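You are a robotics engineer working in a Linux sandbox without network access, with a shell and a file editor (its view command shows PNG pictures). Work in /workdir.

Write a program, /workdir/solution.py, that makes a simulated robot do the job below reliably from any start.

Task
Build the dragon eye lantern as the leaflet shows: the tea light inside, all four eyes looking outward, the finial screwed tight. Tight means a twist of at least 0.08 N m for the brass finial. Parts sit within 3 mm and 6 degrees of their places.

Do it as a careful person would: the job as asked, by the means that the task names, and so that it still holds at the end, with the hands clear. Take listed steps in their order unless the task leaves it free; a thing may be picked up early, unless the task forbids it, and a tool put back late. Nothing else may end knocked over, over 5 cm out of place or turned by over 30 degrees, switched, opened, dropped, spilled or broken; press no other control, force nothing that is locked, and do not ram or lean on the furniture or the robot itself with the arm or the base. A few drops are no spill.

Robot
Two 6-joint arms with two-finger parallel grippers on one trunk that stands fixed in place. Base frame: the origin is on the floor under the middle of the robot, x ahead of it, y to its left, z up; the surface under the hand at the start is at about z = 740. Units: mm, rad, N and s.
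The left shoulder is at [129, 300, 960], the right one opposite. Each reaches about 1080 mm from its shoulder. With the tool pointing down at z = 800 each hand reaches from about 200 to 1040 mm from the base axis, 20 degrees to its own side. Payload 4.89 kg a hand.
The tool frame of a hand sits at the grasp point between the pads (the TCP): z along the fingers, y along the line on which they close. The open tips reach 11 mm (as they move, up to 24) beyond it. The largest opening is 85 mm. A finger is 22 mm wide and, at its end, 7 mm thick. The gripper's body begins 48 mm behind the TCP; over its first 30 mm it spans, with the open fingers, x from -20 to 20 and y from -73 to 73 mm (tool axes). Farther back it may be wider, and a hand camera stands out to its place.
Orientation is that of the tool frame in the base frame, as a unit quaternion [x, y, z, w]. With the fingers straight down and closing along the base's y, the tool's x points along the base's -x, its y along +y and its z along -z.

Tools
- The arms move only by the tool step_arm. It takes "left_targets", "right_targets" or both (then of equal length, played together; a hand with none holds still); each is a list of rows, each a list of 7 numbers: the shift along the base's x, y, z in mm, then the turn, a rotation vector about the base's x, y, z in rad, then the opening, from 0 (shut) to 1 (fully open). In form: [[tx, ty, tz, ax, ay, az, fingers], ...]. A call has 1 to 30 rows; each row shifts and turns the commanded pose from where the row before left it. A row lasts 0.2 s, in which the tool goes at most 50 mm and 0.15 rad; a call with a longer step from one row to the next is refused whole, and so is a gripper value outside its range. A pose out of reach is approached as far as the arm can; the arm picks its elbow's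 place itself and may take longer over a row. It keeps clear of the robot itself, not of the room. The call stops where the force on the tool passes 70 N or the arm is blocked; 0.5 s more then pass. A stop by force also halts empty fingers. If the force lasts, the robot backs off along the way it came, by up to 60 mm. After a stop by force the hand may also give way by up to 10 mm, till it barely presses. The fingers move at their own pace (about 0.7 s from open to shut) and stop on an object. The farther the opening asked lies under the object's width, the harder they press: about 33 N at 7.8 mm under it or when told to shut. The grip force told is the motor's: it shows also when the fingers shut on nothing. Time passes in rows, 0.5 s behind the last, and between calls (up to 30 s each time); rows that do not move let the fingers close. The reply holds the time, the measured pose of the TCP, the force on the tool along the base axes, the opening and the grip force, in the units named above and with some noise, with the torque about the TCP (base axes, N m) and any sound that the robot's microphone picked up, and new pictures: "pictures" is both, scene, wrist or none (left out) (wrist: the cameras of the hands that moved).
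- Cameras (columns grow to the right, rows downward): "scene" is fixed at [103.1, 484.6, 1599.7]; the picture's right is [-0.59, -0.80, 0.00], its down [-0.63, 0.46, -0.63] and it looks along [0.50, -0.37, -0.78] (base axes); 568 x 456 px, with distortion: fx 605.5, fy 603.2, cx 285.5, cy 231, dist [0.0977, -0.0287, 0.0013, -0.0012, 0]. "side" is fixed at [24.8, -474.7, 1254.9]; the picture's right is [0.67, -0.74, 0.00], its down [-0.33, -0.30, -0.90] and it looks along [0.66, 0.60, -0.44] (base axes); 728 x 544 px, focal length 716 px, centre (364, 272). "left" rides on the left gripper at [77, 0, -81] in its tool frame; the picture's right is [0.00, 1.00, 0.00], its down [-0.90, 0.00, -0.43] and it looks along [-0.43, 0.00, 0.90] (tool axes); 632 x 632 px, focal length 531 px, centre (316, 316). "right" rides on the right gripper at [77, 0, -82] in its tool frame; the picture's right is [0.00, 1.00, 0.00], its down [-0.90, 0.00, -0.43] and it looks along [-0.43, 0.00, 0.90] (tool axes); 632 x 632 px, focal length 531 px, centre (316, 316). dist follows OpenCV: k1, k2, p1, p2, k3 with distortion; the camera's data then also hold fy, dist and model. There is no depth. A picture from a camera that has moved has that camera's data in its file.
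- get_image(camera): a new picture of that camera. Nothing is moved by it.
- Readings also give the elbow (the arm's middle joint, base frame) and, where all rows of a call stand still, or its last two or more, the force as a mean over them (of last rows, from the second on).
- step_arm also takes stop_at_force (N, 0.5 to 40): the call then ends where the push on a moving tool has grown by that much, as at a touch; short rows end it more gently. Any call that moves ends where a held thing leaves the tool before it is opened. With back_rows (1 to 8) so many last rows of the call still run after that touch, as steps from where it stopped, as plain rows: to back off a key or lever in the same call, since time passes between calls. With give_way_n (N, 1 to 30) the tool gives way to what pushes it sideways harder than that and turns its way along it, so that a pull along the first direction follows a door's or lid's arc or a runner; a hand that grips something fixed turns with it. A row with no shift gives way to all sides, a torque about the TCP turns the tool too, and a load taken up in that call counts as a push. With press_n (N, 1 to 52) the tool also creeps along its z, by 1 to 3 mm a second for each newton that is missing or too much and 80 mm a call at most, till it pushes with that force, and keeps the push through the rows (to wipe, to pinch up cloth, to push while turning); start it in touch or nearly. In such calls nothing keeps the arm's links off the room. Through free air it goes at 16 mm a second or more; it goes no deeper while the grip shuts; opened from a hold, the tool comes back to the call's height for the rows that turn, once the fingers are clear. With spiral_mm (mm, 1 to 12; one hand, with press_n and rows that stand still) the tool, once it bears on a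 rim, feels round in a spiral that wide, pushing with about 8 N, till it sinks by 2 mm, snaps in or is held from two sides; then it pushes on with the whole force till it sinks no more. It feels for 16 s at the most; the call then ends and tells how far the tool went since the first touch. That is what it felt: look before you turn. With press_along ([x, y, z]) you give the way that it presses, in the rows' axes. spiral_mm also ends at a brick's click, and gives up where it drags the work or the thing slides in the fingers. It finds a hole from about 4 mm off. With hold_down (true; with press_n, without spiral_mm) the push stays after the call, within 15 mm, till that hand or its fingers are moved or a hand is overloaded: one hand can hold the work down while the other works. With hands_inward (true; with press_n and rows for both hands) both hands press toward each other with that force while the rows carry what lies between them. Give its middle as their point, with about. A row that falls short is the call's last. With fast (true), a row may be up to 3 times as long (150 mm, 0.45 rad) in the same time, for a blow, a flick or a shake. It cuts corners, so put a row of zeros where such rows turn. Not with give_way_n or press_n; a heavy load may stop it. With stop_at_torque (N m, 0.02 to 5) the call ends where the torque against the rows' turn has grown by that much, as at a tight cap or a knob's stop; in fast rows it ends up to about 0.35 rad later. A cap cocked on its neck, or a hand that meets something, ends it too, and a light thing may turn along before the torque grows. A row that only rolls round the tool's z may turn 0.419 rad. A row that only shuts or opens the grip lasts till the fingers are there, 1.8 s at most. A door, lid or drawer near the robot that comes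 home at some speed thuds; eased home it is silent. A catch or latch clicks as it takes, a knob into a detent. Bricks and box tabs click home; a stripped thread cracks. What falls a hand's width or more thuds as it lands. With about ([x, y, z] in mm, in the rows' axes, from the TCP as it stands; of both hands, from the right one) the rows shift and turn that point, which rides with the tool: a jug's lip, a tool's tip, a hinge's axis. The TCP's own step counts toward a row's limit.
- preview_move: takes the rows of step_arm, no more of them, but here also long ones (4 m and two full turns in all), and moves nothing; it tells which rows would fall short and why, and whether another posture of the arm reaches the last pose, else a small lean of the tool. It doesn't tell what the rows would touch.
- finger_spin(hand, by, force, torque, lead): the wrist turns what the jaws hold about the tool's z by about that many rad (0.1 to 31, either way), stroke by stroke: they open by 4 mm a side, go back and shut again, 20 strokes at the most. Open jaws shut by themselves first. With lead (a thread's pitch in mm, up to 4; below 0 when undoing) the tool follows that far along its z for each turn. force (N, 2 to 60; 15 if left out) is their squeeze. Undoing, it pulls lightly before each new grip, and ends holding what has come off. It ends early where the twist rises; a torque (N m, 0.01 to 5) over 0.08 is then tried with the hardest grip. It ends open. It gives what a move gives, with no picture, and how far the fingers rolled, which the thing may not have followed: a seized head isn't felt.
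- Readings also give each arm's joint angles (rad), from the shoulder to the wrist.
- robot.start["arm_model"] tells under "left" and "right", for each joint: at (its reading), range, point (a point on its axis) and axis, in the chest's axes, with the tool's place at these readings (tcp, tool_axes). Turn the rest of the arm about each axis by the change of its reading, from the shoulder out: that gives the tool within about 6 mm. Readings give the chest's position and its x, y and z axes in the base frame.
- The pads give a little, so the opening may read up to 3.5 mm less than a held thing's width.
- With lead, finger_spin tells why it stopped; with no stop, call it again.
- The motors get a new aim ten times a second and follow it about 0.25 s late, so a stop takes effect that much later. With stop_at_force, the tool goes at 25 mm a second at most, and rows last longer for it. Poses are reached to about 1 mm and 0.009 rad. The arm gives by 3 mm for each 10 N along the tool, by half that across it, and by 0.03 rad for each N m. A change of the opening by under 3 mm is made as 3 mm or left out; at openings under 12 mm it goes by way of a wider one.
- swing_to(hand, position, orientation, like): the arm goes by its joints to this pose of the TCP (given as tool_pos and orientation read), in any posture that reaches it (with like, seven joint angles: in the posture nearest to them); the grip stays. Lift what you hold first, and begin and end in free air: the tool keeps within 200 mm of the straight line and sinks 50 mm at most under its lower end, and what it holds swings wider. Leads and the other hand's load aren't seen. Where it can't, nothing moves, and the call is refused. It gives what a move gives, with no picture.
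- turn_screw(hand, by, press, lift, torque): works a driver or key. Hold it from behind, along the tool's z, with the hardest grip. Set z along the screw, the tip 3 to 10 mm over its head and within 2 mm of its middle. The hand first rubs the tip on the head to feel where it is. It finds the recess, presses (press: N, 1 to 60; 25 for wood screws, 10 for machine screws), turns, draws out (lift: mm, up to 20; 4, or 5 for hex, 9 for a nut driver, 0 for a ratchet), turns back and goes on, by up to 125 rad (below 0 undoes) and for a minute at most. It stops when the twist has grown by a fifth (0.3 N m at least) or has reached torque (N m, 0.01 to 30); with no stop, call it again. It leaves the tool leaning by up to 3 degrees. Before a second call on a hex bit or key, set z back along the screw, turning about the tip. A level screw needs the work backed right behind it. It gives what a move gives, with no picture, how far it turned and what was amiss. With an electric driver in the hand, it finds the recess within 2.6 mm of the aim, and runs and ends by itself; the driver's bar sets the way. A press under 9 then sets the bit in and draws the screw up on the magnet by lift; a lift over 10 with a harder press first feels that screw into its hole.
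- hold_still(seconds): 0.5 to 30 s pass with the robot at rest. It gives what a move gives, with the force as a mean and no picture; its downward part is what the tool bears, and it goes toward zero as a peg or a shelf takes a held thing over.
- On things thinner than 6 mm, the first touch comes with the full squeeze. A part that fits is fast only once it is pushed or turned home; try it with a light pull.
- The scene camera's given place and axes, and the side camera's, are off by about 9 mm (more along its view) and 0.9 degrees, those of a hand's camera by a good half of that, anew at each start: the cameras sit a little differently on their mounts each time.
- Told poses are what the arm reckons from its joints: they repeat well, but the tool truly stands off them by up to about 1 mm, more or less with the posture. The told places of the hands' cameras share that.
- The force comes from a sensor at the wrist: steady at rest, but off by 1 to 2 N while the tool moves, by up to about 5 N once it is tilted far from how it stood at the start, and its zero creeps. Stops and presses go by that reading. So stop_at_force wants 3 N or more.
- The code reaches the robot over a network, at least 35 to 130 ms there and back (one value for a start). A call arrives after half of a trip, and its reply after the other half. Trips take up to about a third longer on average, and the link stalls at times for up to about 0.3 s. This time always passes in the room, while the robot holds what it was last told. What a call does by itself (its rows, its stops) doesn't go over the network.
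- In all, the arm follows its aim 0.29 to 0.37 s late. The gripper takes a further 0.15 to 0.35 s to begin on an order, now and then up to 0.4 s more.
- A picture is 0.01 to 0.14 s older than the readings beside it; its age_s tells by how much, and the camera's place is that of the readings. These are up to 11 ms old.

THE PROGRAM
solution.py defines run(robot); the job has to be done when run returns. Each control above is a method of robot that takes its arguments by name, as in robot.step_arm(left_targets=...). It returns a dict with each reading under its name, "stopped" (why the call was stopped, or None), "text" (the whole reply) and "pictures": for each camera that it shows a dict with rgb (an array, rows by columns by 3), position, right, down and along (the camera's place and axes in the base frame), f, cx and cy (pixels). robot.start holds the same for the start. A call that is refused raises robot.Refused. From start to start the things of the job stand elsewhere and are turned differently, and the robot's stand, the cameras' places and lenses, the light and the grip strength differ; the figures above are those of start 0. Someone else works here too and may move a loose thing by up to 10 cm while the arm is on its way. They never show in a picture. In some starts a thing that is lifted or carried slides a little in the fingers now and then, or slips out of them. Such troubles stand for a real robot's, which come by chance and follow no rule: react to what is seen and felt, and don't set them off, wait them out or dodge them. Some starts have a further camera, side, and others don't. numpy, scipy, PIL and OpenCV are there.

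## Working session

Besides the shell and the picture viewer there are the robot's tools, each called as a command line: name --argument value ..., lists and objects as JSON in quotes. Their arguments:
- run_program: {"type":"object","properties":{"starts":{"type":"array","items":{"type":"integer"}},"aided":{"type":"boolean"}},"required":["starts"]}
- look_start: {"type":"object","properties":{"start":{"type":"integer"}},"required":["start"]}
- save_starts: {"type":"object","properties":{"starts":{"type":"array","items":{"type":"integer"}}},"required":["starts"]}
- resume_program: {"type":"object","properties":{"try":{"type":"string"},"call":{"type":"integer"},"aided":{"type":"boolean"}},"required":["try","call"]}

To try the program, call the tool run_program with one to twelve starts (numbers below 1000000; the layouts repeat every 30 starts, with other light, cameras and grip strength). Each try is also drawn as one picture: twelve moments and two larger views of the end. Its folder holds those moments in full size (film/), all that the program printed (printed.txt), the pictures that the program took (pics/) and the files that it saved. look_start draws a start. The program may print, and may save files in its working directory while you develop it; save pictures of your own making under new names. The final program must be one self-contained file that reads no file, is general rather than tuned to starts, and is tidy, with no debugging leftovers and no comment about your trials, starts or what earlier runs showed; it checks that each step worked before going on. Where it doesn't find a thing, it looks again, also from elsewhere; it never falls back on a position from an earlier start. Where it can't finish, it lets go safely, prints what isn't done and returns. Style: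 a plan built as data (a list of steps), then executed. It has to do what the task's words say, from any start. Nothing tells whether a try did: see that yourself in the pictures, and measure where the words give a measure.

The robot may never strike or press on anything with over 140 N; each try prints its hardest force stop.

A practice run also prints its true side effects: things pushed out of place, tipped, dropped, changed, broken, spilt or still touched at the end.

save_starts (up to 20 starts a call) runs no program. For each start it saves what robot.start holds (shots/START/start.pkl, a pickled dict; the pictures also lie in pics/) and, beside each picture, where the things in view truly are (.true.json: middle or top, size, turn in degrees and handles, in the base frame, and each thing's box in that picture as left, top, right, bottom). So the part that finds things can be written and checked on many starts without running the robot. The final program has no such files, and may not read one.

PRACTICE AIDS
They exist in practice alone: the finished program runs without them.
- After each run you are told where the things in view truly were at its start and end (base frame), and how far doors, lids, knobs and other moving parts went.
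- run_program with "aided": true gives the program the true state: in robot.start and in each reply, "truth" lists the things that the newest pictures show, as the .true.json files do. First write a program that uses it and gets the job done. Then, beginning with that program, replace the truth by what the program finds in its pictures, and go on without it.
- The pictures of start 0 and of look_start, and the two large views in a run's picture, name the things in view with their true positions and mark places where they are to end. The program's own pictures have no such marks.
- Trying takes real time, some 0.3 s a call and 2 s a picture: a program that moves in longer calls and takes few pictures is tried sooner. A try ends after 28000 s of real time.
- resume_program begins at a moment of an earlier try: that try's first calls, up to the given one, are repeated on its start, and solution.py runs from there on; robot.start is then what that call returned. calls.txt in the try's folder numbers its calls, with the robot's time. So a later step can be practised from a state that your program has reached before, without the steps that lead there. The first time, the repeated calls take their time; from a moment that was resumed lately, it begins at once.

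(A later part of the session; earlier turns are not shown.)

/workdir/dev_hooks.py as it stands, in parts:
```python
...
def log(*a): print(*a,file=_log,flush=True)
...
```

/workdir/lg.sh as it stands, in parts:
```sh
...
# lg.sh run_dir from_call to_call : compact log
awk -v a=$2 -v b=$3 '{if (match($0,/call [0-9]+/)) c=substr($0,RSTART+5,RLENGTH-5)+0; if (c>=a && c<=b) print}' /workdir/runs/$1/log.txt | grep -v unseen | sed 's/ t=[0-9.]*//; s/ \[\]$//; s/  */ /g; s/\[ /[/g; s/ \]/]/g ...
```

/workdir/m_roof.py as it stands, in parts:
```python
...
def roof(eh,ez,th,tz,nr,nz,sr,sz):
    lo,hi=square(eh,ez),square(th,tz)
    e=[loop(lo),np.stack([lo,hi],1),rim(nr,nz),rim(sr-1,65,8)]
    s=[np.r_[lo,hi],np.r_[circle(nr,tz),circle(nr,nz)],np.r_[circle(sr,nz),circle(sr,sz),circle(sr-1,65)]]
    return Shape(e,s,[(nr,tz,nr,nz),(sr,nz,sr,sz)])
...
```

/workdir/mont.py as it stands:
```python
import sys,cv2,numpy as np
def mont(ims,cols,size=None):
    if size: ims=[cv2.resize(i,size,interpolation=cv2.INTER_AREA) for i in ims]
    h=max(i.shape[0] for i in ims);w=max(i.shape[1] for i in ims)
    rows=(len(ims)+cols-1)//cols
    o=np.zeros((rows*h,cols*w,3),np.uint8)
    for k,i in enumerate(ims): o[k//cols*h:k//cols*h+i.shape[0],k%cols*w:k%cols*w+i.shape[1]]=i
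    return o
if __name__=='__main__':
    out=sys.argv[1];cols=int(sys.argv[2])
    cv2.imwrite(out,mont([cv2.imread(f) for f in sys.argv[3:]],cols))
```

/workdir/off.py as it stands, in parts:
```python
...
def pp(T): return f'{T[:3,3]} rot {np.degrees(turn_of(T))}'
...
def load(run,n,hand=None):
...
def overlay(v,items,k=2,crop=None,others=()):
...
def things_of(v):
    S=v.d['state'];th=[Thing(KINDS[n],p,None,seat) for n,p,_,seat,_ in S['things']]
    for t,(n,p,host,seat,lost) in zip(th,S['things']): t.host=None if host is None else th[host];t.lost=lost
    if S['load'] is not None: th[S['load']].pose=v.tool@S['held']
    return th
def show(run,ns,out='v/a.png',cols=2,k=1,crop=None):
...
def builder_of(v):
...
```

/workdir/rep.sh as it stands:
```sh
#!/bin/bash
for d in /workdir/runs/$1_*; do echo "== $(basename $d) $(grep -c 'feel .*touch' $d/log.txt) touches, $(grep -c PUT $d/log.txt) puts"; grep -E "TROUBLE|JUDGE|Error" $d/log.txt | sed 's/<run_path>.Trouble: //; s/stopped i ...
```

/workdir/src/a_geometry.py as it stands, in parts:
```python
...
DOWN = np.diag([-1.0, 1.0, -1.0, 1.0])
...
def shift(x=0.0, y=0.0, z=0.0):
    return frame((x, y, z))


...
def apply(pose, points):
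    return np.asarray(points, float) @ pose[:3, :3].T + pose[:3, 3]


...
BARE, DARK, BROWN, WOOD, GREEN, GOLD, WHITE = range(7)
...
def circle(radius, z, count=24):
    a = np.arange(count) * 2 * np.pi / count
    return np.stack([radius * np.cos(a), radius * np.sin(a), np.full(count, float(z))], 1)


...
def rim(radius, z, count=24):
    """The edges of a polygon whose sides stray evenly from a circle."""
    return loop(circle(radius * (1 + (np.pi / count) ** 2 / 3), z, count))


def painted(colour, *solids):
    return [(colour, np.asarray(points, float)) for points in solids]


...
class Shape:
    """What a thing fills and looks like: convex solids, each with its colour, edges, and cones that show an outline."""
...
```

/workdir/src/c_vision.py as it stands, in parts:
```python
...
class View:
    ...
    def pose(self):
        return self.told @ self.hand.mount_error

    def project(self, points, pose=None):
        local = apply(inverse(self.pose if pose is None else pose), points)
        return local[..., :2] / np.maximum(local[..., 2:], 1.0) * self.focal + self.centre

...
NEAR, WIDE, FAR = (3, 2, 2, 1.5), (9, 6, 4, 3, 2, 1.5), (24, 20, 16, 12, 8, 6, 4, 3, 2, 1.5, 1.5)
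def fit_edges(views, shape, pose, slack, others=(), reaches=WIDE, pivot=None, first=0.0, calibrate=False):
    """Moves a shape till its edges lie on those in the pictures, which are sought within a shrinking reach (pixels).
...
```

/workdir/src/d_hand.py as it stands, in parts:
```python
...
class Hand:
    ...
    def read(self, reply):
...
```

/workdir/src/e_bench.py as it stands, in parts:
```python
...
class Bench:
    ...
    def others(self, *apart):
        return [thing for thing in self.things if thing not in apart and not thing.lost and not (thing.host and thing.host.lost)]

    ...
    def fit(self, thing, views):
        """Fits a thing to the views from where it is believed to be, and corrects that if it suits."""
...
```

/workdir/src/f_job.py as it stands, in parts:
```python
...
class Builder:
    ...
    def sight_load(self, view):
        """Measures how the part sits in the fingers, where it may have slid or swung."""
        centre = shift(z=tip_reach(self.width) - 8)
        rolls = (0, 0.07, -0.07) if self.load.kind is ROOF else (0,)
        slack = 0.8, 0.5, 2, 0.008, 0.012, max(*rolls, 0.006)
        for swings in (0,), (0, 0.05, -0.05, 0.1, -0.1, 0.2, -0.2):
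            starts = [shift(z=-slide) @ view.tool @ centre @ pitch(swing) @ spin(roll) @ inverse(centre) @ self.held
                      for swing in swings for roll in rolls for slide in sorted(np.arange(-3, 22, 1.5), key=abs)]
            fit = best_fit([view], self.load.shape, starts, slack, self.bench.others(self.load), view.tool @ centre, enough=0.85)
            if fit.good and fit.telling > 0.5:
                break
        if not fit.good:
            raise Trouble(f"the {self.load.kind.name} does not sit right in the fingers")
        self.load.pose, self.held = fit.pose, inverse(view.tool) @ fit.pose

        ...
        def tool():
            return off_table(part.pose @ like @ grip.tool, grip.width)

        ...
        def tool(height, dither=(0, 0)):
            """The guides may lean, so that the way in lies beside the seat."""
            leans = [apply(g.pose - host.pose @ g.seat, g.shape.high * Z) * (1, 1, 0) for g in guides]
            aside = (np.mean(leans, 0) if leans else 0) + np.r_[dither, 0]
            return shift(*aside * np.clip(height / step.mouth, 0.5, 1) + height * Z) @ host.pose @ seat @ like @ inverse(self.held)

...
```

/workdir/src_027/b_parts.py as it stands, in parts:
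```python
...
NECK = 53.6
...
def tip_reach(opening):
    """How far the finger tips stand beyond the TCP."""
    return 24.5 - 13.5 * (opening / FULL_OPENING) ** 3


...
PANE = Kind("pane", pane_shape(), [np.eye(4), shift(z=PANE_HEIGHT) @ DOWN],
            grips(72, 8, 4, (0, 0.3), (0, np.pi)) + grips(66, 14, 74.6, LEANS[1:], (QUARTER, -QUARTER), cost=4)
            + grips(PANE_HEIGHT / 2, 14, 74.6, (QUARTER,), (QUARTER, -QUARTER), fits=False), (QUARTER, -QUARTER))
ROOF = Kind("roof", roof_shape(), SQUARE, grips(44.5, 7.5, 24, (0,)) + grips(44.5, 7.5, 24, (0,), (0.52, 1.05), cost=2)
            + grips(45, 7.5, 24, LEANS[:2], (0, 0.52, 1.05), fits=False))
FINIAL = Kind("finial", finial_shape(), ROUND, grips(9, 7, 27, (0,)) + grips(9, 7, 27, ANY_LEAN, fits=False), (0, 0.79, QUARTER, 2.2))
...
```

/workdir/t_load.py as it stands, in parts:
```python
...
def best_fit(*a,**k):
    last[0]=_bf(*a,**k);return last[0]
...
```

```bash
cd /workdir; ./rep.sh 030 3 | sed 's/^ *1 //; s/light/L/; s/post/P/g; s/pane/E/g; s/\/0\/0//g' | cut -c1-170; grep -n -m1 -B14 -A12 "TROUBLE" runs/030_start21/log.txt | sed 's/ t=[0-9.]*//; s/ \[\]$//; s/  */ /g; s/\[ /[/g; s/ \]/]/g' | cut -c1-170
```

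```text
== 030_start12 13 touches, 11 puts
JUDGE L 0.5/-0/0, P 0.6/1/0, P 0.6, P 1.3, P 0.4, E 1.2/1/0, E 2.0/1/0, E 2.0/1/0, E 2.1/1/0, roof 0.5, inial 1.0 cpu=98
== 030_start19 12 touches, 11 puts
JUDGE L 1.1, P 0.9, P 0.4, P 0.7, P 0.7, E 1.3, E 2.3, E 1.0, E 1.6, roof 1.1, inial 1.4 cpu=137
== 030_start20 12 touches, 11 puts
JUDGE L 1.5/-0/0, P 0.9, P 0.3, P 1.1, P 0.8, E 1.9/1/0, E 1.9/1/0, E 2.0/1/0, E 1.1, roof 1.1, inial 1.4/-0/0 cpu=99
== 030_start21 12 touches, 11 puts
TROUBLE the finial is not on its stud n133 e0.41 t0.41 c0.86 BAD
TROUBLE the finial is nowhere to be seen n214 e0.44 t0.39 c0.92
TROUBLE the finial is nowhere to be seen n184 e0.43 t0.45 c0.89
== 030_start22 11 touches, 11 puts
TROUBLE the finial is not where it was n122 e0.11 t0.11 c0.00 BAD
JUDGE L 0.5, P 0.2, P 0.2, P 0.2, P 0.2, E 1.7, E 1.7, E 1.7, E 1.7/-1/0, roof 0.5/-1/0, inial 1.0 cpu=121
== 030_start23 13 touches, 11 puts
JUDGE L 0.5, P 0.6, P 0.5, P 0.6/-1/0, P 0.9, E 1.2, E 1.5, E 1.2, E 2.2, roof 1.1, inial 1.4 cpu=103
== 030_start24 11 touches, 11 puts
JUDGE L 1.1/-0/0, P 0.1, P 1.1/-1/0, P 0.1/-1/0, P 1.0, E 2.3/-1/0, E 1.6, E 1.6, E 2.3, roof 0.5, inial 1.0 cpu=133
== 030_start25 21 touches, 14 puts
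TROUBLE the E does not go in n0 e0.00 t0.00 c0.00 unseen
JUDGE L 0.5/-0/0, P 0.3, P 0.8/1/0, P 0.9/1/0, P 1.1, E 0.9, E 2.0, E 1.9, E 1.1, roof 1.1, inial 1.4 cpu=131
== 030_start26 13 touches, 12 puts
JUDGE L 0.5/-0/0, P 0.9, P 1.0/-1/0, P 0.4, P 0.7, E 1.1/-1/0, E 2.1/-1/0, E 1.2/-1/0, E 2.0/-1/0, roof 1.1/-1/0, inial 1.4/-0/0 cpu=117
== 030_start27 11 touches, 11 puts
JUDGE L 1.1, P 0.3/-1/0, P 0.7, P 0.9, P 0.9, E 2.2, E 1.8/-1/0, E 1.2/-1/0, E 2.2/-1/0, roof 1.1/-1/0, inial 1.4 cpu=117
== 030_start28 12 touches, 11 puts
JUDGE L 0.5, P 0.2, P 0.2/-1/0, P 0.2, P 0.2, E 1.7, E 1.7, E 1.7, E 1.7, roof 0.5, inial 1.0 cpu=118
== 030_start29 11 touches, 11 puts
JUDGE L 1.1, P 0.3/-1/0, P 0.8/-1/0, P 0.3/-1/0, P 0.8/-1/0, E 1.7/-1/0, E 1.7, E 2.2, E 1.7, roof 0.5/-1/0, inial 1.0 cpu=106
329- fit base n160 e0.70 t0.73 c1.00 [-0.02 0.09 0.] [0. 0. 0.05]
330- fit roof n458 e0.70 t0.73 c0.99 [0.45 0.73 -0.09] [0.25 0.23 -0.22]
331- look 70 call 298 at [544.04 146.67 943.17] rot [-0.26 0.12 -15.94]
332- load n117 e0.72 t0.78 c0.66 [-0.16 0.04 0.15] [-0.03 -0.12 -0.] held [-0.1 -0.47 24.98] rot [-0.06 -0.13 0.]
333- fit base n164 e0.70 t0.76 c1.00 [0.14 -0.11 -0.] [0. 0. -0.02]
334- fit roof n455 e0.74 t0.76 c1.00 [0.45 0.66 -0.23] [0.3 0.27 -0.21]
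335- home [0.26 -0.13 0.45] [0.26 -0.04 0.45] [-0.19 0. 0.21]
336- feel 3N to 919.2 call 303 p=[544.3 145.6 929.4] F=[0.3 -0.6 1.6] M=[0.16 0.01 0.03] w=26.5 gf=29.2 stop=row 11 : touch
337- grip 35 call 304 p=[544.3 145.6 929.4] F=[0.7 -0.3 1.] M=[0.04 0.09 0.02] w=35.1 gf=0.0 stop=None
338-== call 306 cpu=140
339- finial [543.29 144.73 897.27] n455 e0.74 t0.76 c1.00
340- look 71 call 308 at [544.32 145.8 949.07] rot [-0.1 0.02 -15.92]
341- fit base n158 e0.75 t0.77 c0.94 [0.05 -0.23 -0.01] [0. 0. 0.01]
342- fit roof n425 e0.77 t0.76 c0.94 [1.23 0.58 -0.21] [-0. 0.15 -0.17]
343:TROUBLE the finial is not on its stud n133 e0.41 t0.41 c0.86 BAD
344-FIND finial
345- look 72 call 311 at [469.77 145.69 994.57] rot [-0.1 0.08 -0.15]
346- look 73 call 313 at [554.14 175.67 1029.59] rot [-15.1 21.87 67.52]
347- look 74 call 315 at [554.57 114.09 1030.05] rot [14.87 21.9 -67.69]
348- seated finial False None
349- candidates finial ['0.00 [415. 33. 740.] 0', '0.00 [491. 99. 740.] 0', '0.00 [497. 33. 740.] 0', '0.00 [497. 99. 740.] 0']
350- candidates finial ['0.00 [415. 33. 740.] 0', '0.00 [419. 47. 744.] 45', '0.00 [416. 44. 744.] 45', '0.00 [414. 43. 746.] 45']
351- spot finial False n214 e0.44 t0.39 c0.92 [543.34 144.51 897.26] rot [0. 0. -1.07]
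352- look 75 call 317 at [448.7 399.93 1080.32] rot [0.03 0.13 0.04]
353- look 76 call 319 at [678.88 399.85 1079.78] rot [0.07 0.01 -0.29]
354- look 77 call 321 at [678.87 129.47 1079.87] rot [0.07 0.01 -0.27]
355- look 78 call 323 at [638.57 -110.97 1079.38] rot [0.06 0.08 0.08]
```

```bash
cd /workdir && export OMP_NUM_THREADS=1 && cat > t_a.py <<'E'
exec(open('off.py').read())
ims=[]
for run,n in (('runs/030_start21',71),('runs/030_start21',72),('runs/030_start21',73)):
    v=load(run,n);th=things_of(v);roof=[t for t in th if t.kind is ROOF][0]
    print([t for t in v.d['truth'] if 'finial' in t['name']][0]['centre'],pp(roof.pose))
    P=roof.pose@shift(z=NECK+6.5);c=v.project(apply(P,(0,0,10))).astype(int);r=70
    crop=(c[0]-r,c[1]-r,c[0]+r,c[1]+r)
    ims+=[overlay(v,[],3,crop),overlay(v,[(FINIAL.shape,P)],3,crop)]
cv2.imwrite('v/a.png',mont(ims[::2]+ims[1::2],3))
E
python t_a.py; grep -n -m1 -B62 "TROUBLE" runs/030_start25/log.txt | grep -E "feel|home|PUT|load" | sed 's/ t=[0-9.]*//; s/ \[\]$//; s/  */ /g; s/\[ /[/g; s/ \]/]/g' | cut -c1-150
```

```text
[544.0, 146.0, 920.0] [543.74 145.39 843.44] rot [ 0.29  0.27 -1.29]
[544.0, 146.0, 920.0] [544.57 145.09 843.45] rot [-0.    0.15 -1.24]
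[544.0, 146.0, 920.0] [544.57 145.09 843.45] rot [-0.    0.15 -1.24]
270- load n164 e0.87 t0.79 c0.75 [0.07 0.05 -0.12] [0.04 -0.02 -0.01] held [-0.45 0.16 88.94] rot [0.08 -0.24 0.08]
274- home [0.92 0.22 2.43] [-0.35 0.28 2.42] [-0.04 -0.82 0.]
275- feel 8N to 848.3 call 261 p=[652.9 140.2 943.4] F=[1.1 -0.8 -0.6] M=[0.1 0.14 -0.02] w=4.1 gf=33.6 stop=row 8 : touch
277- load n164 e0.64 t0.58 c0.77 [-0.13 -0.07 -0.99] [0. 0.01 -0.03] held [-0.31 0.09 89.92] rot [0.07 -0.23 0.11]
279- load n159 e0.73 t0.64 c0.77 [-0.04 -0.07 -1.96] [-0.02 -0.08 -0.02] held [-0.28 0.03 91.89] rot [0.1 -0.31 0.14]
284- load n164 e0.69 t0.69 c0.77 [0.22 0.02 1.82] [-0.01 -0.02 0.02] held [-0.49 0.04 90.06] rot [0.11 -0.33 0.11]
288- home [-0.43 -0.13 0.38] [-0.07 0.23 0.38] [-0.23 0.23 -0.05]
289- feel 9N to 849.6 call 273 p=[653.5 140.9 942.9] F=[0.8 -0.8 0.7] M=[0.08 0.07 -0.02] w=4.1 gf=34.1 stop=row 8 : touch
291- load n159 e0.70 t0.67 c0.75 [0.11 0.1 -2.72] [0.1 -0.04 -0.04] held [-0.61 0.12 92.79] rot [0.02 -0.38 0.16]
293- load n159 e0.68 t0.62 c0.75 [-0.04 0. 0.02] [-0.01 0.02 0.01] held [-0.57 0.12 92.77] rot [0.03 -0.35 0.15]
298- load n159 e0.76 t0.60 c0.77 [0. -0.09 -0.01] [-0.06 -0.01 -0.] held [-0.57 0.03 92.78] rot [0.08 -0.36 0.15]
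302- home [-0.32 0.12 -0.31] [0.39 0.26 -0.32] [-0.09 0.44 0.06]
303- feel 10N to 852.1 call 285 p=[652. 139.3 942.1] F=[0.5 -1.2 -0.9] M=[0.15 0.05 -0.02] w=4.1 gf=33.8 stop=row 9 : touch
305- load n163 e0.66 t0.53 c0.76 [0.18 -0.08 3.47] [-0.07 0.05 0.01] held [-0.72 -0.05 89.3] rot [0.15 -0.3 0.14]
307- load n163 e0.64 t0.56 c0.71 [0.12 -0.03 -0.13] [-0.03 -0.03 0.01] held [-0.83 -0.09 89.43] rot [0.19 -0.33 0.13]
312- load n165 e0.66 t0.59 c0.71 [0.01 -0.01 1.26] [-0.01 -0.01 0.02] held [-0.83 -0.09 88.17] rot [0.2 -0.34 0.11]
316- home [0.43 0.33 -0.38] [0.6 0.27 -0.38] [0.04 0.12 0.08]
317- feel 11N to 847.5 call 297 p=[653.4 139.1 939.4] F=[0.6 -1.2 -1.2] M=[0.15 0.08 -0.01] w=4.1 gf=34.3 stop=row 9 : touch
319- load n155 e0.69 t0.57 c0.66 [14.68 1.21 0.02] [0.94 -11.33 -0.01] held [-15.56 0.04 88.07] rot [0.08 -11.71 0.16]
321- load n145 e0.93 t0.98 c0.73 [0.12 0.16 -2.14] [0.08 0.18 -0.] held [-16.13 0.18 90.14] rot [-0.01 -11.54 0.15]
326- load n146 e0.89 t0.87 c0.69 [-0.05 -0.02 0.04] [-0.02 0.03 0.] held [-16.07 0.16 90.1] rot [0.01 -11.5 0.15]
330- home [-0.17 0.03 0.14] [-0.37 0.12 0.15] [-0.06 -0.13 -0.07]
331- feel 12N to 851.0 call 310 p=[654.4 141.2 859.9] F=[-0.8 -1.4 17.4] M=[0.06 0.43 -0.04] w=4.1 gf=34.3 stop=None
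```

View /workdir/v/a.png

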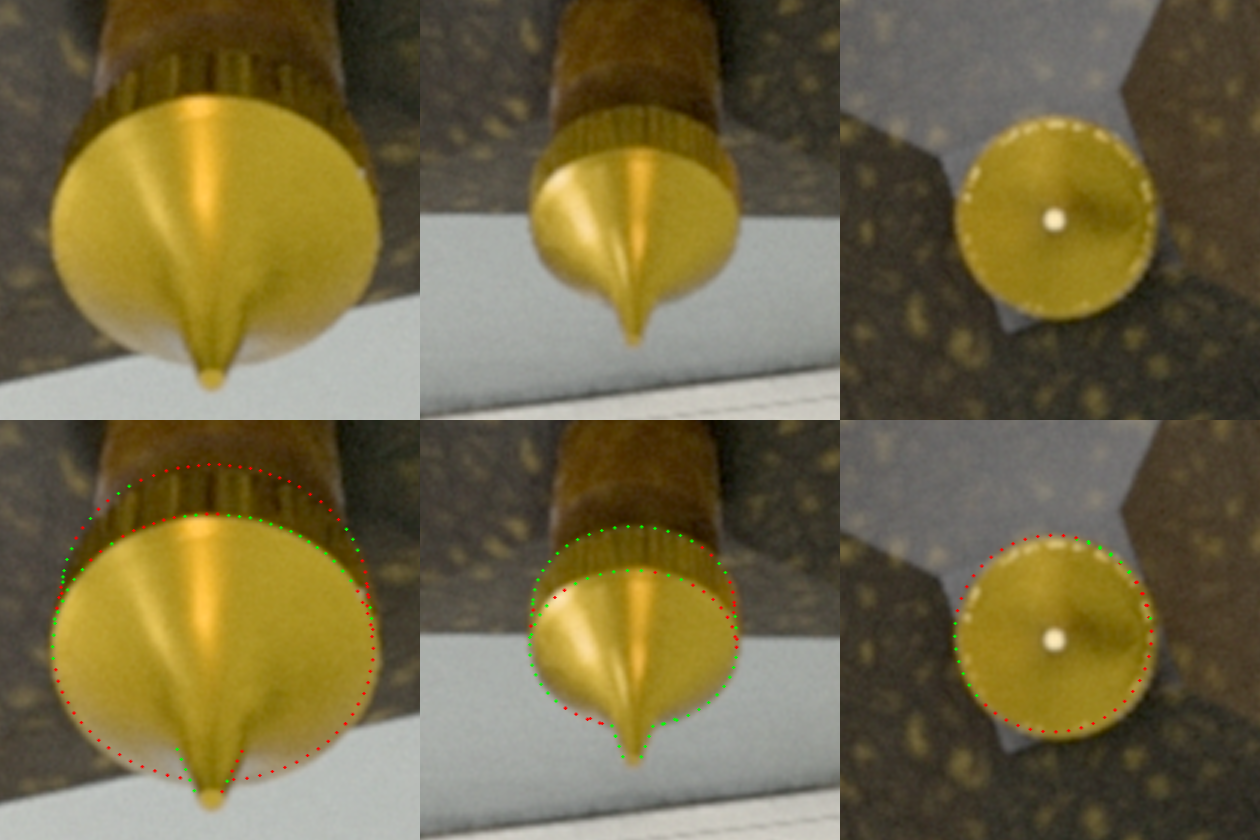

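```bash
cd /workdir && export OMP_NUM_THREADS=1 && grep -h "^    finial" runs/030_*/log.txt runs/027_*/log.txt | awk '{print $(NF-2)}' | sort | uniq -c | awk '{printf "%s:%s ",$2,$1}'; echo; grep -n -m1 -B90 "TROUBLE" runs/030_start25/log.txt | head -32| grep -E "feel|home|PUT|load|look|fit post" | sed 's/ t=[0-9.]*//; s/ \[\]$//; s/  */ /g; s/\[ /[/g; s/ \]/]/g' | cut -c1-150; cat > t_a.py <<'E'
exec(open('off.py').read())
run='runs/030_start25'
ns=[int(l.split()[1]) for l in open(run+'/log.txt') if l.startswith('  look') and 240<=int(l.split()[3])<=300]
for n in ns[::2]:
    v=load(run,n);S=v.d['state'];th=things_of(v)
    if S['load'] is None: continue
    L=th[S['load']];print(n,'belief',apply(L.pose,PANE.shape.middle).round(1),[(t['centre'],t['tilt']) for t in v.d['truth'] if t['name']=='eye pane' and t['centre'][2]>830],[(t['centre'][:2],t['tilt']) for t in v.d['truth'] if t['name']=='grooved post' and t['centre'][1]<170])
show(run,ns[2:5],cols=3,k=2,crop=(200,80,440,480))
E
python t_a.py
```

```text
e0.45:1 e0.46:1 e0.47:2 e0.48:4 e0.49:1 e0.50:5 e0.51:2 e0.52:1 e0.53:2 e0.54:3 e0.55:1 e0.56:5 e0.57:3 e0.58:1 e0.59:5 e0.60:1 e0.61:2 e0.62:3 e0.63:4 e0.64:1 e0.65:1 e0.66:1 e0.67:5 e0.68:2 e0.69:2 e0.70:1 e0.71:2 e0.72:1 e0.73:4 e0.74:3 e0.75:2 e0.76:4 e0.77:2 e0.78:8 e0.79:1 e0.80:3 e0.81:7 e0.82:5 e0.83:7 e0.84:4 e0.85:7 e0.86:5 e0.87:2 e0.88:2 
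244- look 56 call 232 at [650.76 141.27 892.84] rot [0.13 -0.61 4.17]
247- look 57 call 239 at [650.92 141.11 957.1] rot [0.11 -0.58 4.15]
248- load n164 e0.85 t0.73 c0.70 [0.3 -0.07 -0.35] [-0.26 -0.19 -0.06] held [-0.37 -0.09 89.06] rot [0.28 -0.17 0.05]
249-PUT
250- look 58 call 241 at [653.62 140.94 958.78] rot [0.23 0.33 4.15]
251- load n164 e0.86 t0.74 c0.70 [0.07 0.07 -0.13] [0.05 -0.01 -0.02] held [-0.45 -0.03 89.19] rot [0.23 -0.18 0.07]
253- fit post n98 e0.92 t0.92 c0.87 [-0.06 -0.09 0.03] [0. -0.03 0.4]
254- fit post n0 e0.00 t0.00 c0.00 unseen [0. 0. 0.] [0. 0. -0.]
255- look 59 call 244 at [652.94 139.96 950.] rot [0.24 0.32 4.16]
256- load n164 e0.87 t0.76 c0.71 [-0.02 0.08 -0.13] [0.07 0.05 -0.01] held [-0.43 0.05 89.32] rot [0.16 -0.14 0.08]
258- fit post n107 e0.93 t0.93 c0.86 [-0.13 -0.08 0.02] [-0.01 -0.04 0.45]
259- fit post n0 e0.00 t0.00 c0.00 unseen [0. 0. 0.] [0. 0. -0.]
260- home [0.1 -0.59 0.51] [0.43 -0.7 0.51] [0.07 0.21 -0.]
261- feel 7N to 848.8 call 249 p=[652.6 140. 862.8] F=[1.2 -0.7 0.4] M=[0.07 0.15 0.] w=4.1 gf=33.7 stop=row 26 : touch
262- look 60 call 250 at [652.6 140.24 862.65] rot [0.23 0.28 4.15]
263- load n118 e0.86 t0.91 c0.67 [-0.12 -0.02 0.65] [0.01 -0.08 -0.01] held [-0.31 0.04 88.67] rot [0.16 -0.22 0.09]
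264- look 61 call 253 at [652.94 140.83 958.7] rot [0.23 0.31 4.14]
265- load n165 e0.85 t0.77 c0.75 [0.06 0.08 -0.15] [0.04 0.01 0.01] held [-0.37 0.12 88.82] rot [0.11 -0.22 0.08]
267- fit post n98 e0.95 t0.95 c0.91 [-0.07 -0.14 0.03] [-0.01 0.01 0.42]
268- fit post n0 e0.00 t0.00 c0.00 unseen [0. 0. 0.] [0. 0. 0.]
269- look 62 call 256 at [652.67 139.81 948.97] rot [0.03 -0.12 4.18]
270- load n164 e0.87 t0.79 c0.75 [0.07 0.05 -0.12] [0.04 -0.02 -0.01] held [-0.45 0.16 88.94] rot [0.08 -0.24 0.08]
272- fit post n108 e0.86 t0.87 c0.94 [-0.09 -0.09 0.03] [0.05 -0.03 0.38]
273- fit post n0 e0.00 t0.00 c0.00 unseen [0. 0. 0.] [0. 0. 0.]
58 belief [653.7 139.  911.1] [([655.0, 138.0, 906.0], 1)] [([694.0, 143.0], 0), ([611.0, 137.0], 0)]
60 belief [652.8 138.4 814.7] [] [([696.0, 144.0], 2), ([611.0, 137.0], 0)]
62 belief [653.1 137.8 901.6] [([655.0, 137.0, 896.0], 0)] [([694.0, 143.0], 0), ([611.0, 137.0], 0)]
64 belief [653.9 138.6 910.5] [([658.0, 138.0, 907.0], 4)] [([694.0, 143.0], 0), ([611.0, 137.0], 0)]
66 belief [653.8 139.3 894.2] [([658.0, 139.0, 891.0], 4)] [([695.0, 144.0], 1), ([611.0, 137.0], 0)]
68 belief [652.2 138.5 901.6] [([656.0, 138.0, 901.0], 4)] [([694.0, 143.0], 0), ([611.0, 137.0], 0)]
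70 belief [652.1 138.4 910.8] [([658.0, 138.0, 908.0], 7)] [([694.0, 143.0], 0), ([611.0, 137.0], 0)]
72 belief [653.6 137.3 892.6] [([662.0, 137.0, 890.0], 12)] [([694.0, 143.0], 0), ([611.0, 137.0], 0)]
```

View /workdir/v/a.png

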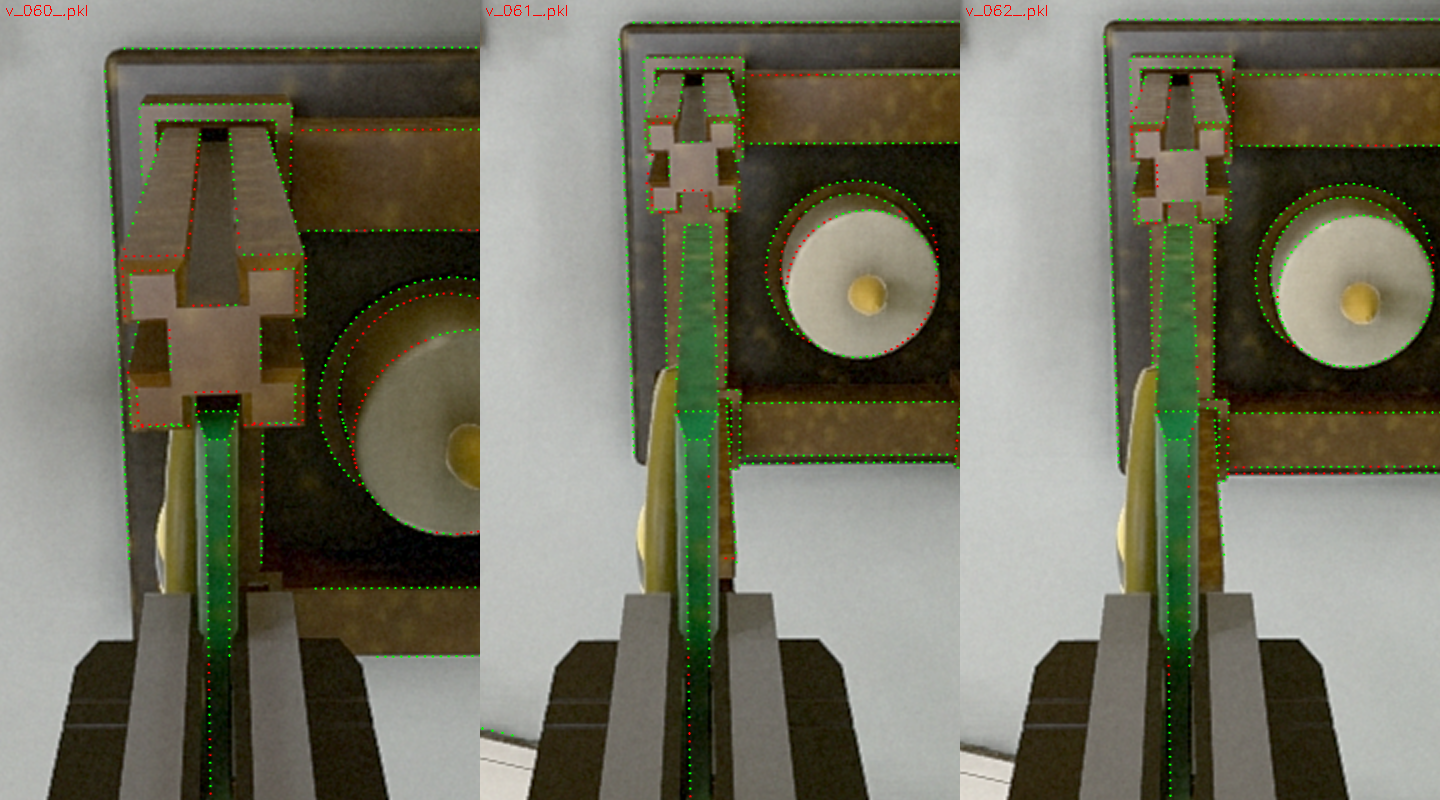

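```bash
cd /workdir && export OMP_NUM_THREADS=1 && cat t_load.py | head -40; cat > t_a.py <<'E'
exec(open('off.py').read())
run='runs/030_start25';ims=[]
for n in (58,):
    v=load(run,n);b=builder_of(v);centre=shift(z=tip_reach(4)-8)
    for sl in np.arange(-3,10,1.5):
        f=fit_edges([v],PANE.shape,shift(z=-sl)@v.tool@b.held,(0.8,.5,2,.008,.012,.006),b.bench.others(b.load),NEAR,v.tool@centre)
        print(sl,f'e{f.edges:.2f} t{f.telling:.2f} c{f.colours:.2f}',pp(inverse(v.tool)@f.pose@DOWN))
        if sl in (0,4.5): ims+=[overlay(v,[(PANE.shape,f.pose)],9,(290,175,340,215)),overlay(v,[(PANE.shape,f.pose)],9,(290,268,340,308))]
    ims=[overlay(v,[],9,(290,175,340,215)),overlay(v,[],9,(290,268,340,308))]+ims
cv2.imwrite('v/a.png',mont(ims[::2]+ims[1::2],3))
E
python t_a.py
```

```text
exec(open('off.py').read())
import multiprocessing as mp
last=[None];_bf=best_fit
def best_fit(*a,**k):
    last[0]=_bf(*a,**k);return last[0]
def job(a):
    R,n,held,slide,swing=a;v=load(R,n);b=builder_of(v);K=b.load.kind
    c=shift(z=tip_reach(b.width)-8)
    b.held=shift(z=-slide)@c@pitch(-swing)@inverse(c)@held
    c=apply(v.tool@held,K.shape.middle)
    t=min([t for t in v.d['truth'] if NAMES.get(t['name']) is K],key=lambda t:np.linalg.norm(t['centre']-c))
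    t0=time.time()
    try: b.sight_load(v);ok=True
    except Trouble: ok=False
    f=last[0];e=(apply(f.pose,K.shape.middle)-t['centre'])@v.tool[:3,:3]
    return K.name,R[-7:],n,slide,swing,ok,f.edges,f.telling,e[0],e[2],np.degrees(lean_of(f.pose))-t['tilt'],time.time()-t0
jobs=[]
kinds=sys.argv[2].split(',');perts=eval(sys.argv[3]) if len(sys.argv)>3 else [(0,0)]
for R in sorted(glob.glob('/workdir/runs/%s_*'%sys.argv[1])):
    prev=None
    for f in sorted(glob.glob(R+'/v_*')):
        d=pickle.load(open(f,'rb'));S=d['state']
        if S['load'] is None: prev=None;continue
        name=S['things'][S['load']][0]
        if prev is None:
            prev=S['held']
            if name.split()[-1] in kinds and any(NAMES.get(t['name']) is KINDS[name] for t in d['truth']): jobs+=[(R,int(f[-8:-5]),prev,*p) for p in perts]
with mp.Pool(2) as P: res=P.map(job,jobs)
for k in sorted({r[0] for r in res}):
  for p in perts:
    rs=[r for r in res if r[0]==k and r[3:5]==p];A=np.array([r[6:] for r in rs])
    print(k,p,len(rs),'edges min/med',A[:,0].min().round(2),np.median(A[:,0]).round(2),'tell',A[:,1].min().round(2),np.median(A[:,1]).round(2),'med err',np.median(A[:,2:5],0),'sd',A[:,2:5].std(0),'t %.1f'%A[:,5].mean())
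    for r in rs:
        if not r[5] or abs(r[8])>1.6 or abs(r[9]-np.median(A[:,3]))>2 or abs(r[10])>1.7: print('   ',r[1:3],r[5],np.array(r[6:]))
-3.0 e0.78 t0.60 c0.67 [-0.44 -0.02 86.32] rot [ 0.26 -0.23  0.06]
-1.5 e0.80 t0.64 c0.70 [-0.17 -0.02 87.83] rot [ 0.24 -0.07  0.08]
0.0 e0.86 t0.74 c0.70 [-0.45 -0.03 89.19] rot [ 0.23 -0.18  0.07]
1.5 e0.84 t0.69 c0.73 [-0.64 -0.04 90.17] rot [ 0.22 -0.17  0.07]
3.0 e0.79 t0.65 c0.74 [-0.94 -0.06 91.7 ] rot [ 0.22 -0.36  0.08]
4.5 e0.79 t0.67 c0.74 [-0.63 -0.07 93.26] rot [ 0.21 -0.22  0.08]
6.0 e0.78 t0.62 c0.75 [-0.44 -0.07 95.25] rot [ 0.19 -0.21  0.09]
7.5 e0.77 t0.60 c0.73 [-0.6  -0.08 96.23] rot [ 0.18 -0.15  0.1 ]
9.0 e0.74 t0.49 c0.72 [-0.64 -0.1  97.63] rot [ 0.18 -0.19  0.1 ]
```

View /workdir/v/a.png

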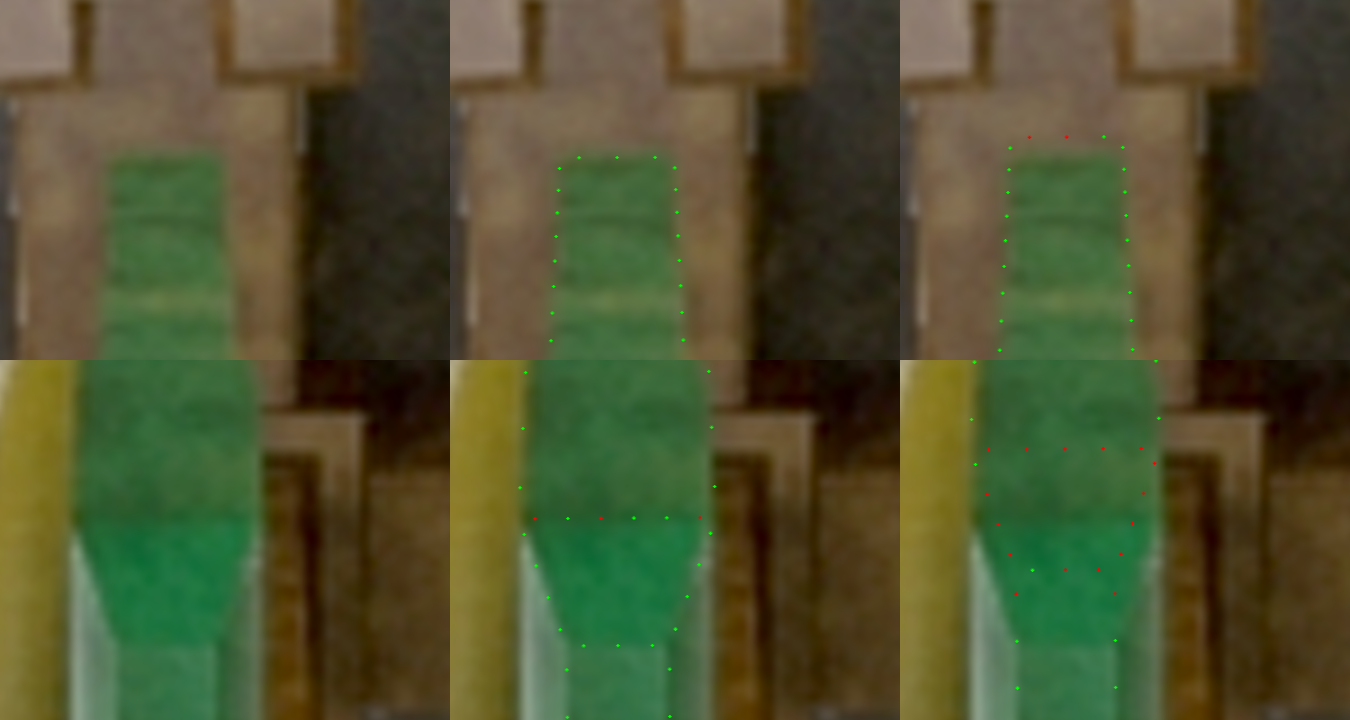

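```bash
cd /workdir && export OMP_NUM_THREADS=1 && sed -n '228,247p' runs/030_start25/log.txt | sed 's/ t=[0-9.]*//; s/ \[\]$//; s/  */ /g; s/\[ /[/g; s/ \]/]/g' | cut -c1-140; echo; grep -h -A4 "grip 85" runs/030_*/log.txt | grep -E "fit (pane|roof)" | sed 's/  */ /g; s/\[ /[/g; s/ \]/]/g' | awk '{z=$9; sub(/\]/,"",z); if (z>1 || z<-1 || $5<"t0.6") print}'; grep -h -A4 "grip 85" runs/030_*/log.txt | grep -cE "fit (pane|roof)"; grep -h "home" runs/030_*/log.txt | tr -d '[]' | awk '{n++; x+=$2*$2; y+=$3*$3; if ($2*$2+$3*$3>0.64) k++} END {print n, sqrt(x/n), sqrt(y/n), k}'
```

```text
 fit base n537 e0.91 t0.91 c0.98 [0.54 0.06 -0.07] [0. 0. -0.01]
 fit post n109 e0.99 t0.99 c0.92 [-0.22 0.14 0.02] [0.03 -0.07 -0.09]
 fit post n0 e0.00 t0.00 c0.00 unseen [0. 0. 0.] [0. 0. -0.]
 home [0.01 -0.25 -0.16] [-0.21 -0.39 -0.16] [0.09 -0.15 0.1]
 feel 7N to 847.9 call 225 p=[652.3 140.3 857.3] F=[0.2 -0.7 0.4] M=[0.07 0.21 -0.01] w=4.1 gf=34.6 stop=row 30 : touch
 grip 12 call 226 p=[652.2 140.2 857.3] F=[0.7 -0.9 -0.2] M=[0.11 0.09 0.] w=11.9 gf=0.0 stop=None
 grip 85.0 call 229 p=[651.9 140.3 897.4] F=[0.9 -0.7 -0.5] M=[0.08 0.12 -0.02] w=85.3 gf=0.2 stop=None
 look 55 call 230 at [651.82 140.74 897.41] rot [-0.02 -0.15 4.17]
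 fit base n595 e0.90 t0.90 c0.95 [-0.25 -0.07 0.01] [0. 0. 0.02]
 fit pane n151 e0.78 t0.75 c0.87 [-0.31 0.15 5.92] [0.26 -0.68 0.06]
 fit post n143 e0.93 t0.93 c0.99 [-0.28 0.07 0.06] [0.01 0.03 0.11]
 fit post n121 e0.96 t0.95 c0.87 [0.14 0.18 -0.08] [0.01 0.65 -0.01]
 fit post n209 e0.96 t0.93 c0.95 [-0.17 -0.4 0.18] [0.08 -0.04 -0.12]
 fit post n75 e0.99 t0.98 c0.98 [-0.06 0.08 -0.] [-0.01 -0.01 0.01]
== call 230 cpu=81
PICK pane [652.05 140.75 774.03] rot [0.23 -0.69 4.12] grip [0. 0. 88.5] rot [0. 0. 0.]
 look 56 call 232 at [650.76 141.27 892.84] rot [0.13 -0.61 4.17]
 fit pane n140 e0.76 t0.74 c0.84 [-0.15 -0.03 -0.23] [-0.05 0.1 -0.03]
 grip -5.0 call 236 p=[650.9 140.8 862.5] F=[0.7 -1. 0.6] M=[0.14 0.11 -0.01] w=4.1 gf=33.7 stop=None
 look 57 call 239 at [650.92 141.11 957.1] rot [0.11 -0.58 4.15]

 fit pane n124 e0.75 t0.64 c0.85 [-0.04 0.12 -0.03] [-0.3 -0.11 0.16]
 fit pane n129 e0.84 t0.90 c0.84 [0.07 0.19 -0.08] [-0.09 -0.05 -0.32]
 fit roof n584 e0.89 t0.89 c0.99 [0.72 0.36 -0.62] [0.06 -0.07 -0.05]
 fit pane n123 e0.56 t0.57 c0.85 [0. -0.04 0.03] [0.12 -0.07 -0.51]
 fit roof n603 e0.79 t0.79 c0.98 [-0.89 -0.26 -0.32] [0.14 -0.16 -0.02]
 fit pane n114 e0.74 t0.87 c0.82 [-0.22 -0.04 -0.08] [0.07 -0.35 0.1]
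 fit pane n115 e0.65 t0.81 c0.90 [-0.13 0.21 -0.08] [-0.35 -0.4 -0.05]
 fit roof n532 e0.84 t0.85 c0.99 [0.26 0.05 -0.37] [-0. -0.31 0.01]
 fit pane n126 e0.78 t0.71 c0.91 [0.07 -0.02 -0.01] [0.04 0.48 0.08]
 fit pane n123 e0.72 t0.70 c0.93 [0.04 0.05 -0.] [-0.09 0.12 0.1]
 fit roof n589 e0.74 t0.74 c1.00 [0.66 0.71 -0.14] [-0.01 0.11 -0.14]
 fit pane n122 e0.76 t0.80 c0.93 [-0.06 0.15 -0.08] [0.03 -0.3 0.41]
 fit roof n572 e0.82 t0.84 c0.98 [0.46 -0.39 -0.47] [0.1 -0.01 0.07]
 fit pane n119 e0.84 t0.93 c0.89 [-0.13 -0.22 -0.08] [-0.43 -0.25 0.16]
 fit roof n538 e0.82 t0.84 c0.98 [0.14 -0.23 -0.35] [0.01 -0.05 -0.11]
 fit roof n579 e0.80 t0.80 c0.99 [0.3 -0.54 -0.56] [-0.05 -0.02 -0.16]
 fit pane n151 e0.78 t0.75 c0.87 [-0.31 0.15 5.92] [0.26 -0.68 0.06]
 fit pane holder n401 e0.87 t0.89 c0.94 [-0.23 -0.16 -0.01] [0. 0. -0.]
 fit pane n163 e0.64 t0.51 c0.81 [-0.07 -0.06 0.02] [-0.9 -2.22 0.23]
 fit pane n143 e0.65 t0.77 c0.78 [-0.34 0.19 -0.06] [-0.47 0.65 0.08]
 fit pane n122 e0.71 t0.79 c0.88 [-0.06 0.32 -0.1] [-0.56 -0.16 0.03]
 fit roof n596 e0.79 t0.82 c0.99 [-0.14 0.6 -0.19] [0. -0.01 0.06]
 fit pane n114 e0.78 t0.91 c0.85 [-0.22 -0.12 -0.13] [0.2 -0.31 0.08]
 fit pane n166 e0.81 t0.78 c0.83 [-0.08 0.2 11.88] [-0.12 -0.58 0.03]
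 fit pane n124 e0.86 t0.83 c0.88 [0.15 0.25 -0.05] [-0.23 -0.29 -0.15]
 fit pane n139 e0.57 t0.71 c0.76 [0.21 0.32 -0.09] [-0.23 -0.66 0.13]
 fit roof n550 e0.89 t0.91 c0.99 [0.07 -0.13 -0.2] [0.09 -0.01 0.16]
 fit pane n120 e0.87 t0.94 c0.82 [-0.16 -0.11 -0.12] [-0.03 -0.07 0.11]
 fit roof n572 e0.84 t0.84 c0.99 [-0.26 -0.22 -0.39] [0.04 -0.15 0.03]
 fit roof n555 e0.76 t0.77 c1.00 [0.8 0.72 -0.35] [-0.01 0.02 0.18]
 fit pane n122 e0.74 t0.86 c0.77 [-0.09 0.12 -0.07] [0.02 0.03 -0.22]
 fit pane n117 e0.88 t0.87 c0.77 [-0.16 -0.2 -0.11] [0.13 -0.37 0.1]
 fit pane n116 e0.89 t0.86 c0.84 [0.08 0.22 -0.07] [-0.37 0.22 0.14]
 fit roof n548 e0.84 t0.86 c0.99 [-0.3 0.83 -0.25] [-0.02 -0.05 0.07]
64
153 0.344233 0.321865 7
```

```bash
cd /workdir && export OMP_NUM_THREADS=1 && cat > t_fin.py <<'E'
exec(open('off.py').read())
cases=[]
for R in sorted(glob.glob('runs/027_*')+glob.glob('runs/030_*')):
    L=open(R+'/log.txt').read().split('\n')
    for a,b in zip(L,L[1:]):
        if a.startswith('    finial') and b.startswith('  look'): cases.append((R,int(b.split()[1])))
cases=cases[::2];print(len(cases))
data=[]
for R,n in cases:
    v=load(R,n);b=builder_of(v);roof=[t for t in b.bench.things if t.kind is ROOF][0];fin=[t for t in b.bench.things if t.kind is FINIAL][0]
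    b.bench.fit(b.base,[v]);b.bench.fit(roof,[v]);tz=[t for t in v.d['truth'] if 'finial' in t['name']]
    if tz: data.append((v,b,roof,fin,tz[0]['centre'][2]-913.5))
def fs(r1,r2,h=13):
    solids = painted(GOLD, np.r_[circle(r2, 4.8), circle(r2, 12.5), circle(2.85, 24)], np.r_[circle(8.7, 0), circle(8.7, 4.8)], np.r_[circle(2.85, 24, 8), circle(0.9, 30.8, 8)])
    cones = [(8.7, 0, 8.7, 4.8), (r1, 4.8, r1, h), (r2-.3, h, 2.85, 24), (2.85, 24, 0.9, 30.8)]
    return Shape(solids, [rim(3.2, 0, 12), rim(8.7, 0), rim(r1, 4.8), rim(r2, h)], cones)
for r1,r2,sl in (13.5,13.4,.4),(13.5,13.4,1.2),(13.7,13.6,.4),(13.7,13.6,1.2),(13.9,13.7,1.2),(13.5,13.6,1.2):
    sh=fs(r1,r2);out=[]
    for v,b,roof,fin,tz in data:
        f=best_fit([v],sh,[roof.pose@shift(z=NECK+z) for z in (0,2.5,5,7.5)],(sl,sl,1.5,.01,.01,0),b.bench.others(fin))
        out.append((f.edges,(inverse(roof.pose)@f.pose)[2,3]-NECK-tz))
    out=np.array(out);print(r1,r2,sl,'e pct',np.percentile(out[:,0],[0,10,50,90]),'z err',np.percentile(out[:,1],[0,10,50,90,100]))
E
python t_fin.py; python t_load.py 030 pane | cut -c1-150; sed -i 's/slack = 0.8, 0.5, 2, 0.008/slack = 0.8, 0.5, 6, 0.008/' src/f_job.py;  python t_load.py 030 pane | cut -c1-150
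```

```text
55
13.5 13.4 0.4 e pct [0.41 0.5  0.67 0.84] z err [-1.1  -0.72  0.61  1.    1.37]
13.5 13.4 1.2 e pct [0.65 0.76 0.83 0.88] z err [0.34 0.75 1.21 2.07 2.22]
13.7 13.6 0.4 e pct [0.7  0.78 0.84 0.88] z err [-0.81 -0.58 -0.06  0.25  0.46]
13.7 13.6 1.2 e pct [0.7  0.77 0.84 0.89] z err [-1.26 -0.67 -0.21  0.45  0.66]
13.9 13.7 1.2 e pct [0.67 0.71 0.78 0.84] z err [-2.04 -1.59 -0.77 -0.17  0.07]
13.5 13.6 1.2 e pct [0.77 0.81 0.86 0.89] z err [-0.72 -0.49 -0.09  0.48  0.79]
pane (0, 0) 51 edges min/med 0.46 0.84 tell 0.48 0.81 med err [-0.07  0.2   0.04] sd [0.76 1.27 0.34] t 0.7
    ('start23', 38) True [ 0.73  0.73 -2.64  1.17 -0.51  0.94]
    ('start25', 57) True [ 0.85  0.73  1.06 -5.46  0.78  0.95]
    ('start26', 58) True [ 0.68  0.65 -2.61  5.83 -0.81  0.95]
pane (0, 0) 51 edges min/med 0.48 0.84 tell 0.53 0.8 med err [-0.01  0.01  0.03] sd [0.78 0.99 0.34] t 0.6
    ('start23', 38) True [ 0.73  0.59 -2.7  -1.66 -0.55  0.87]
    ('start25', 57) True [ 0.85  0.74  0.96 -5.06  0.74  0.91]
    ('start26', 48) True [ 0.7   0.65  1.63 -0.01 -0.59  0.83]
    ('start26', 53) True [0.48 0.6  0.77 2.26 0.41 0.82]
    ('start26', 58) True [ 0.68  0.67 -2.42  0.67 -0.71  0.86]
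```

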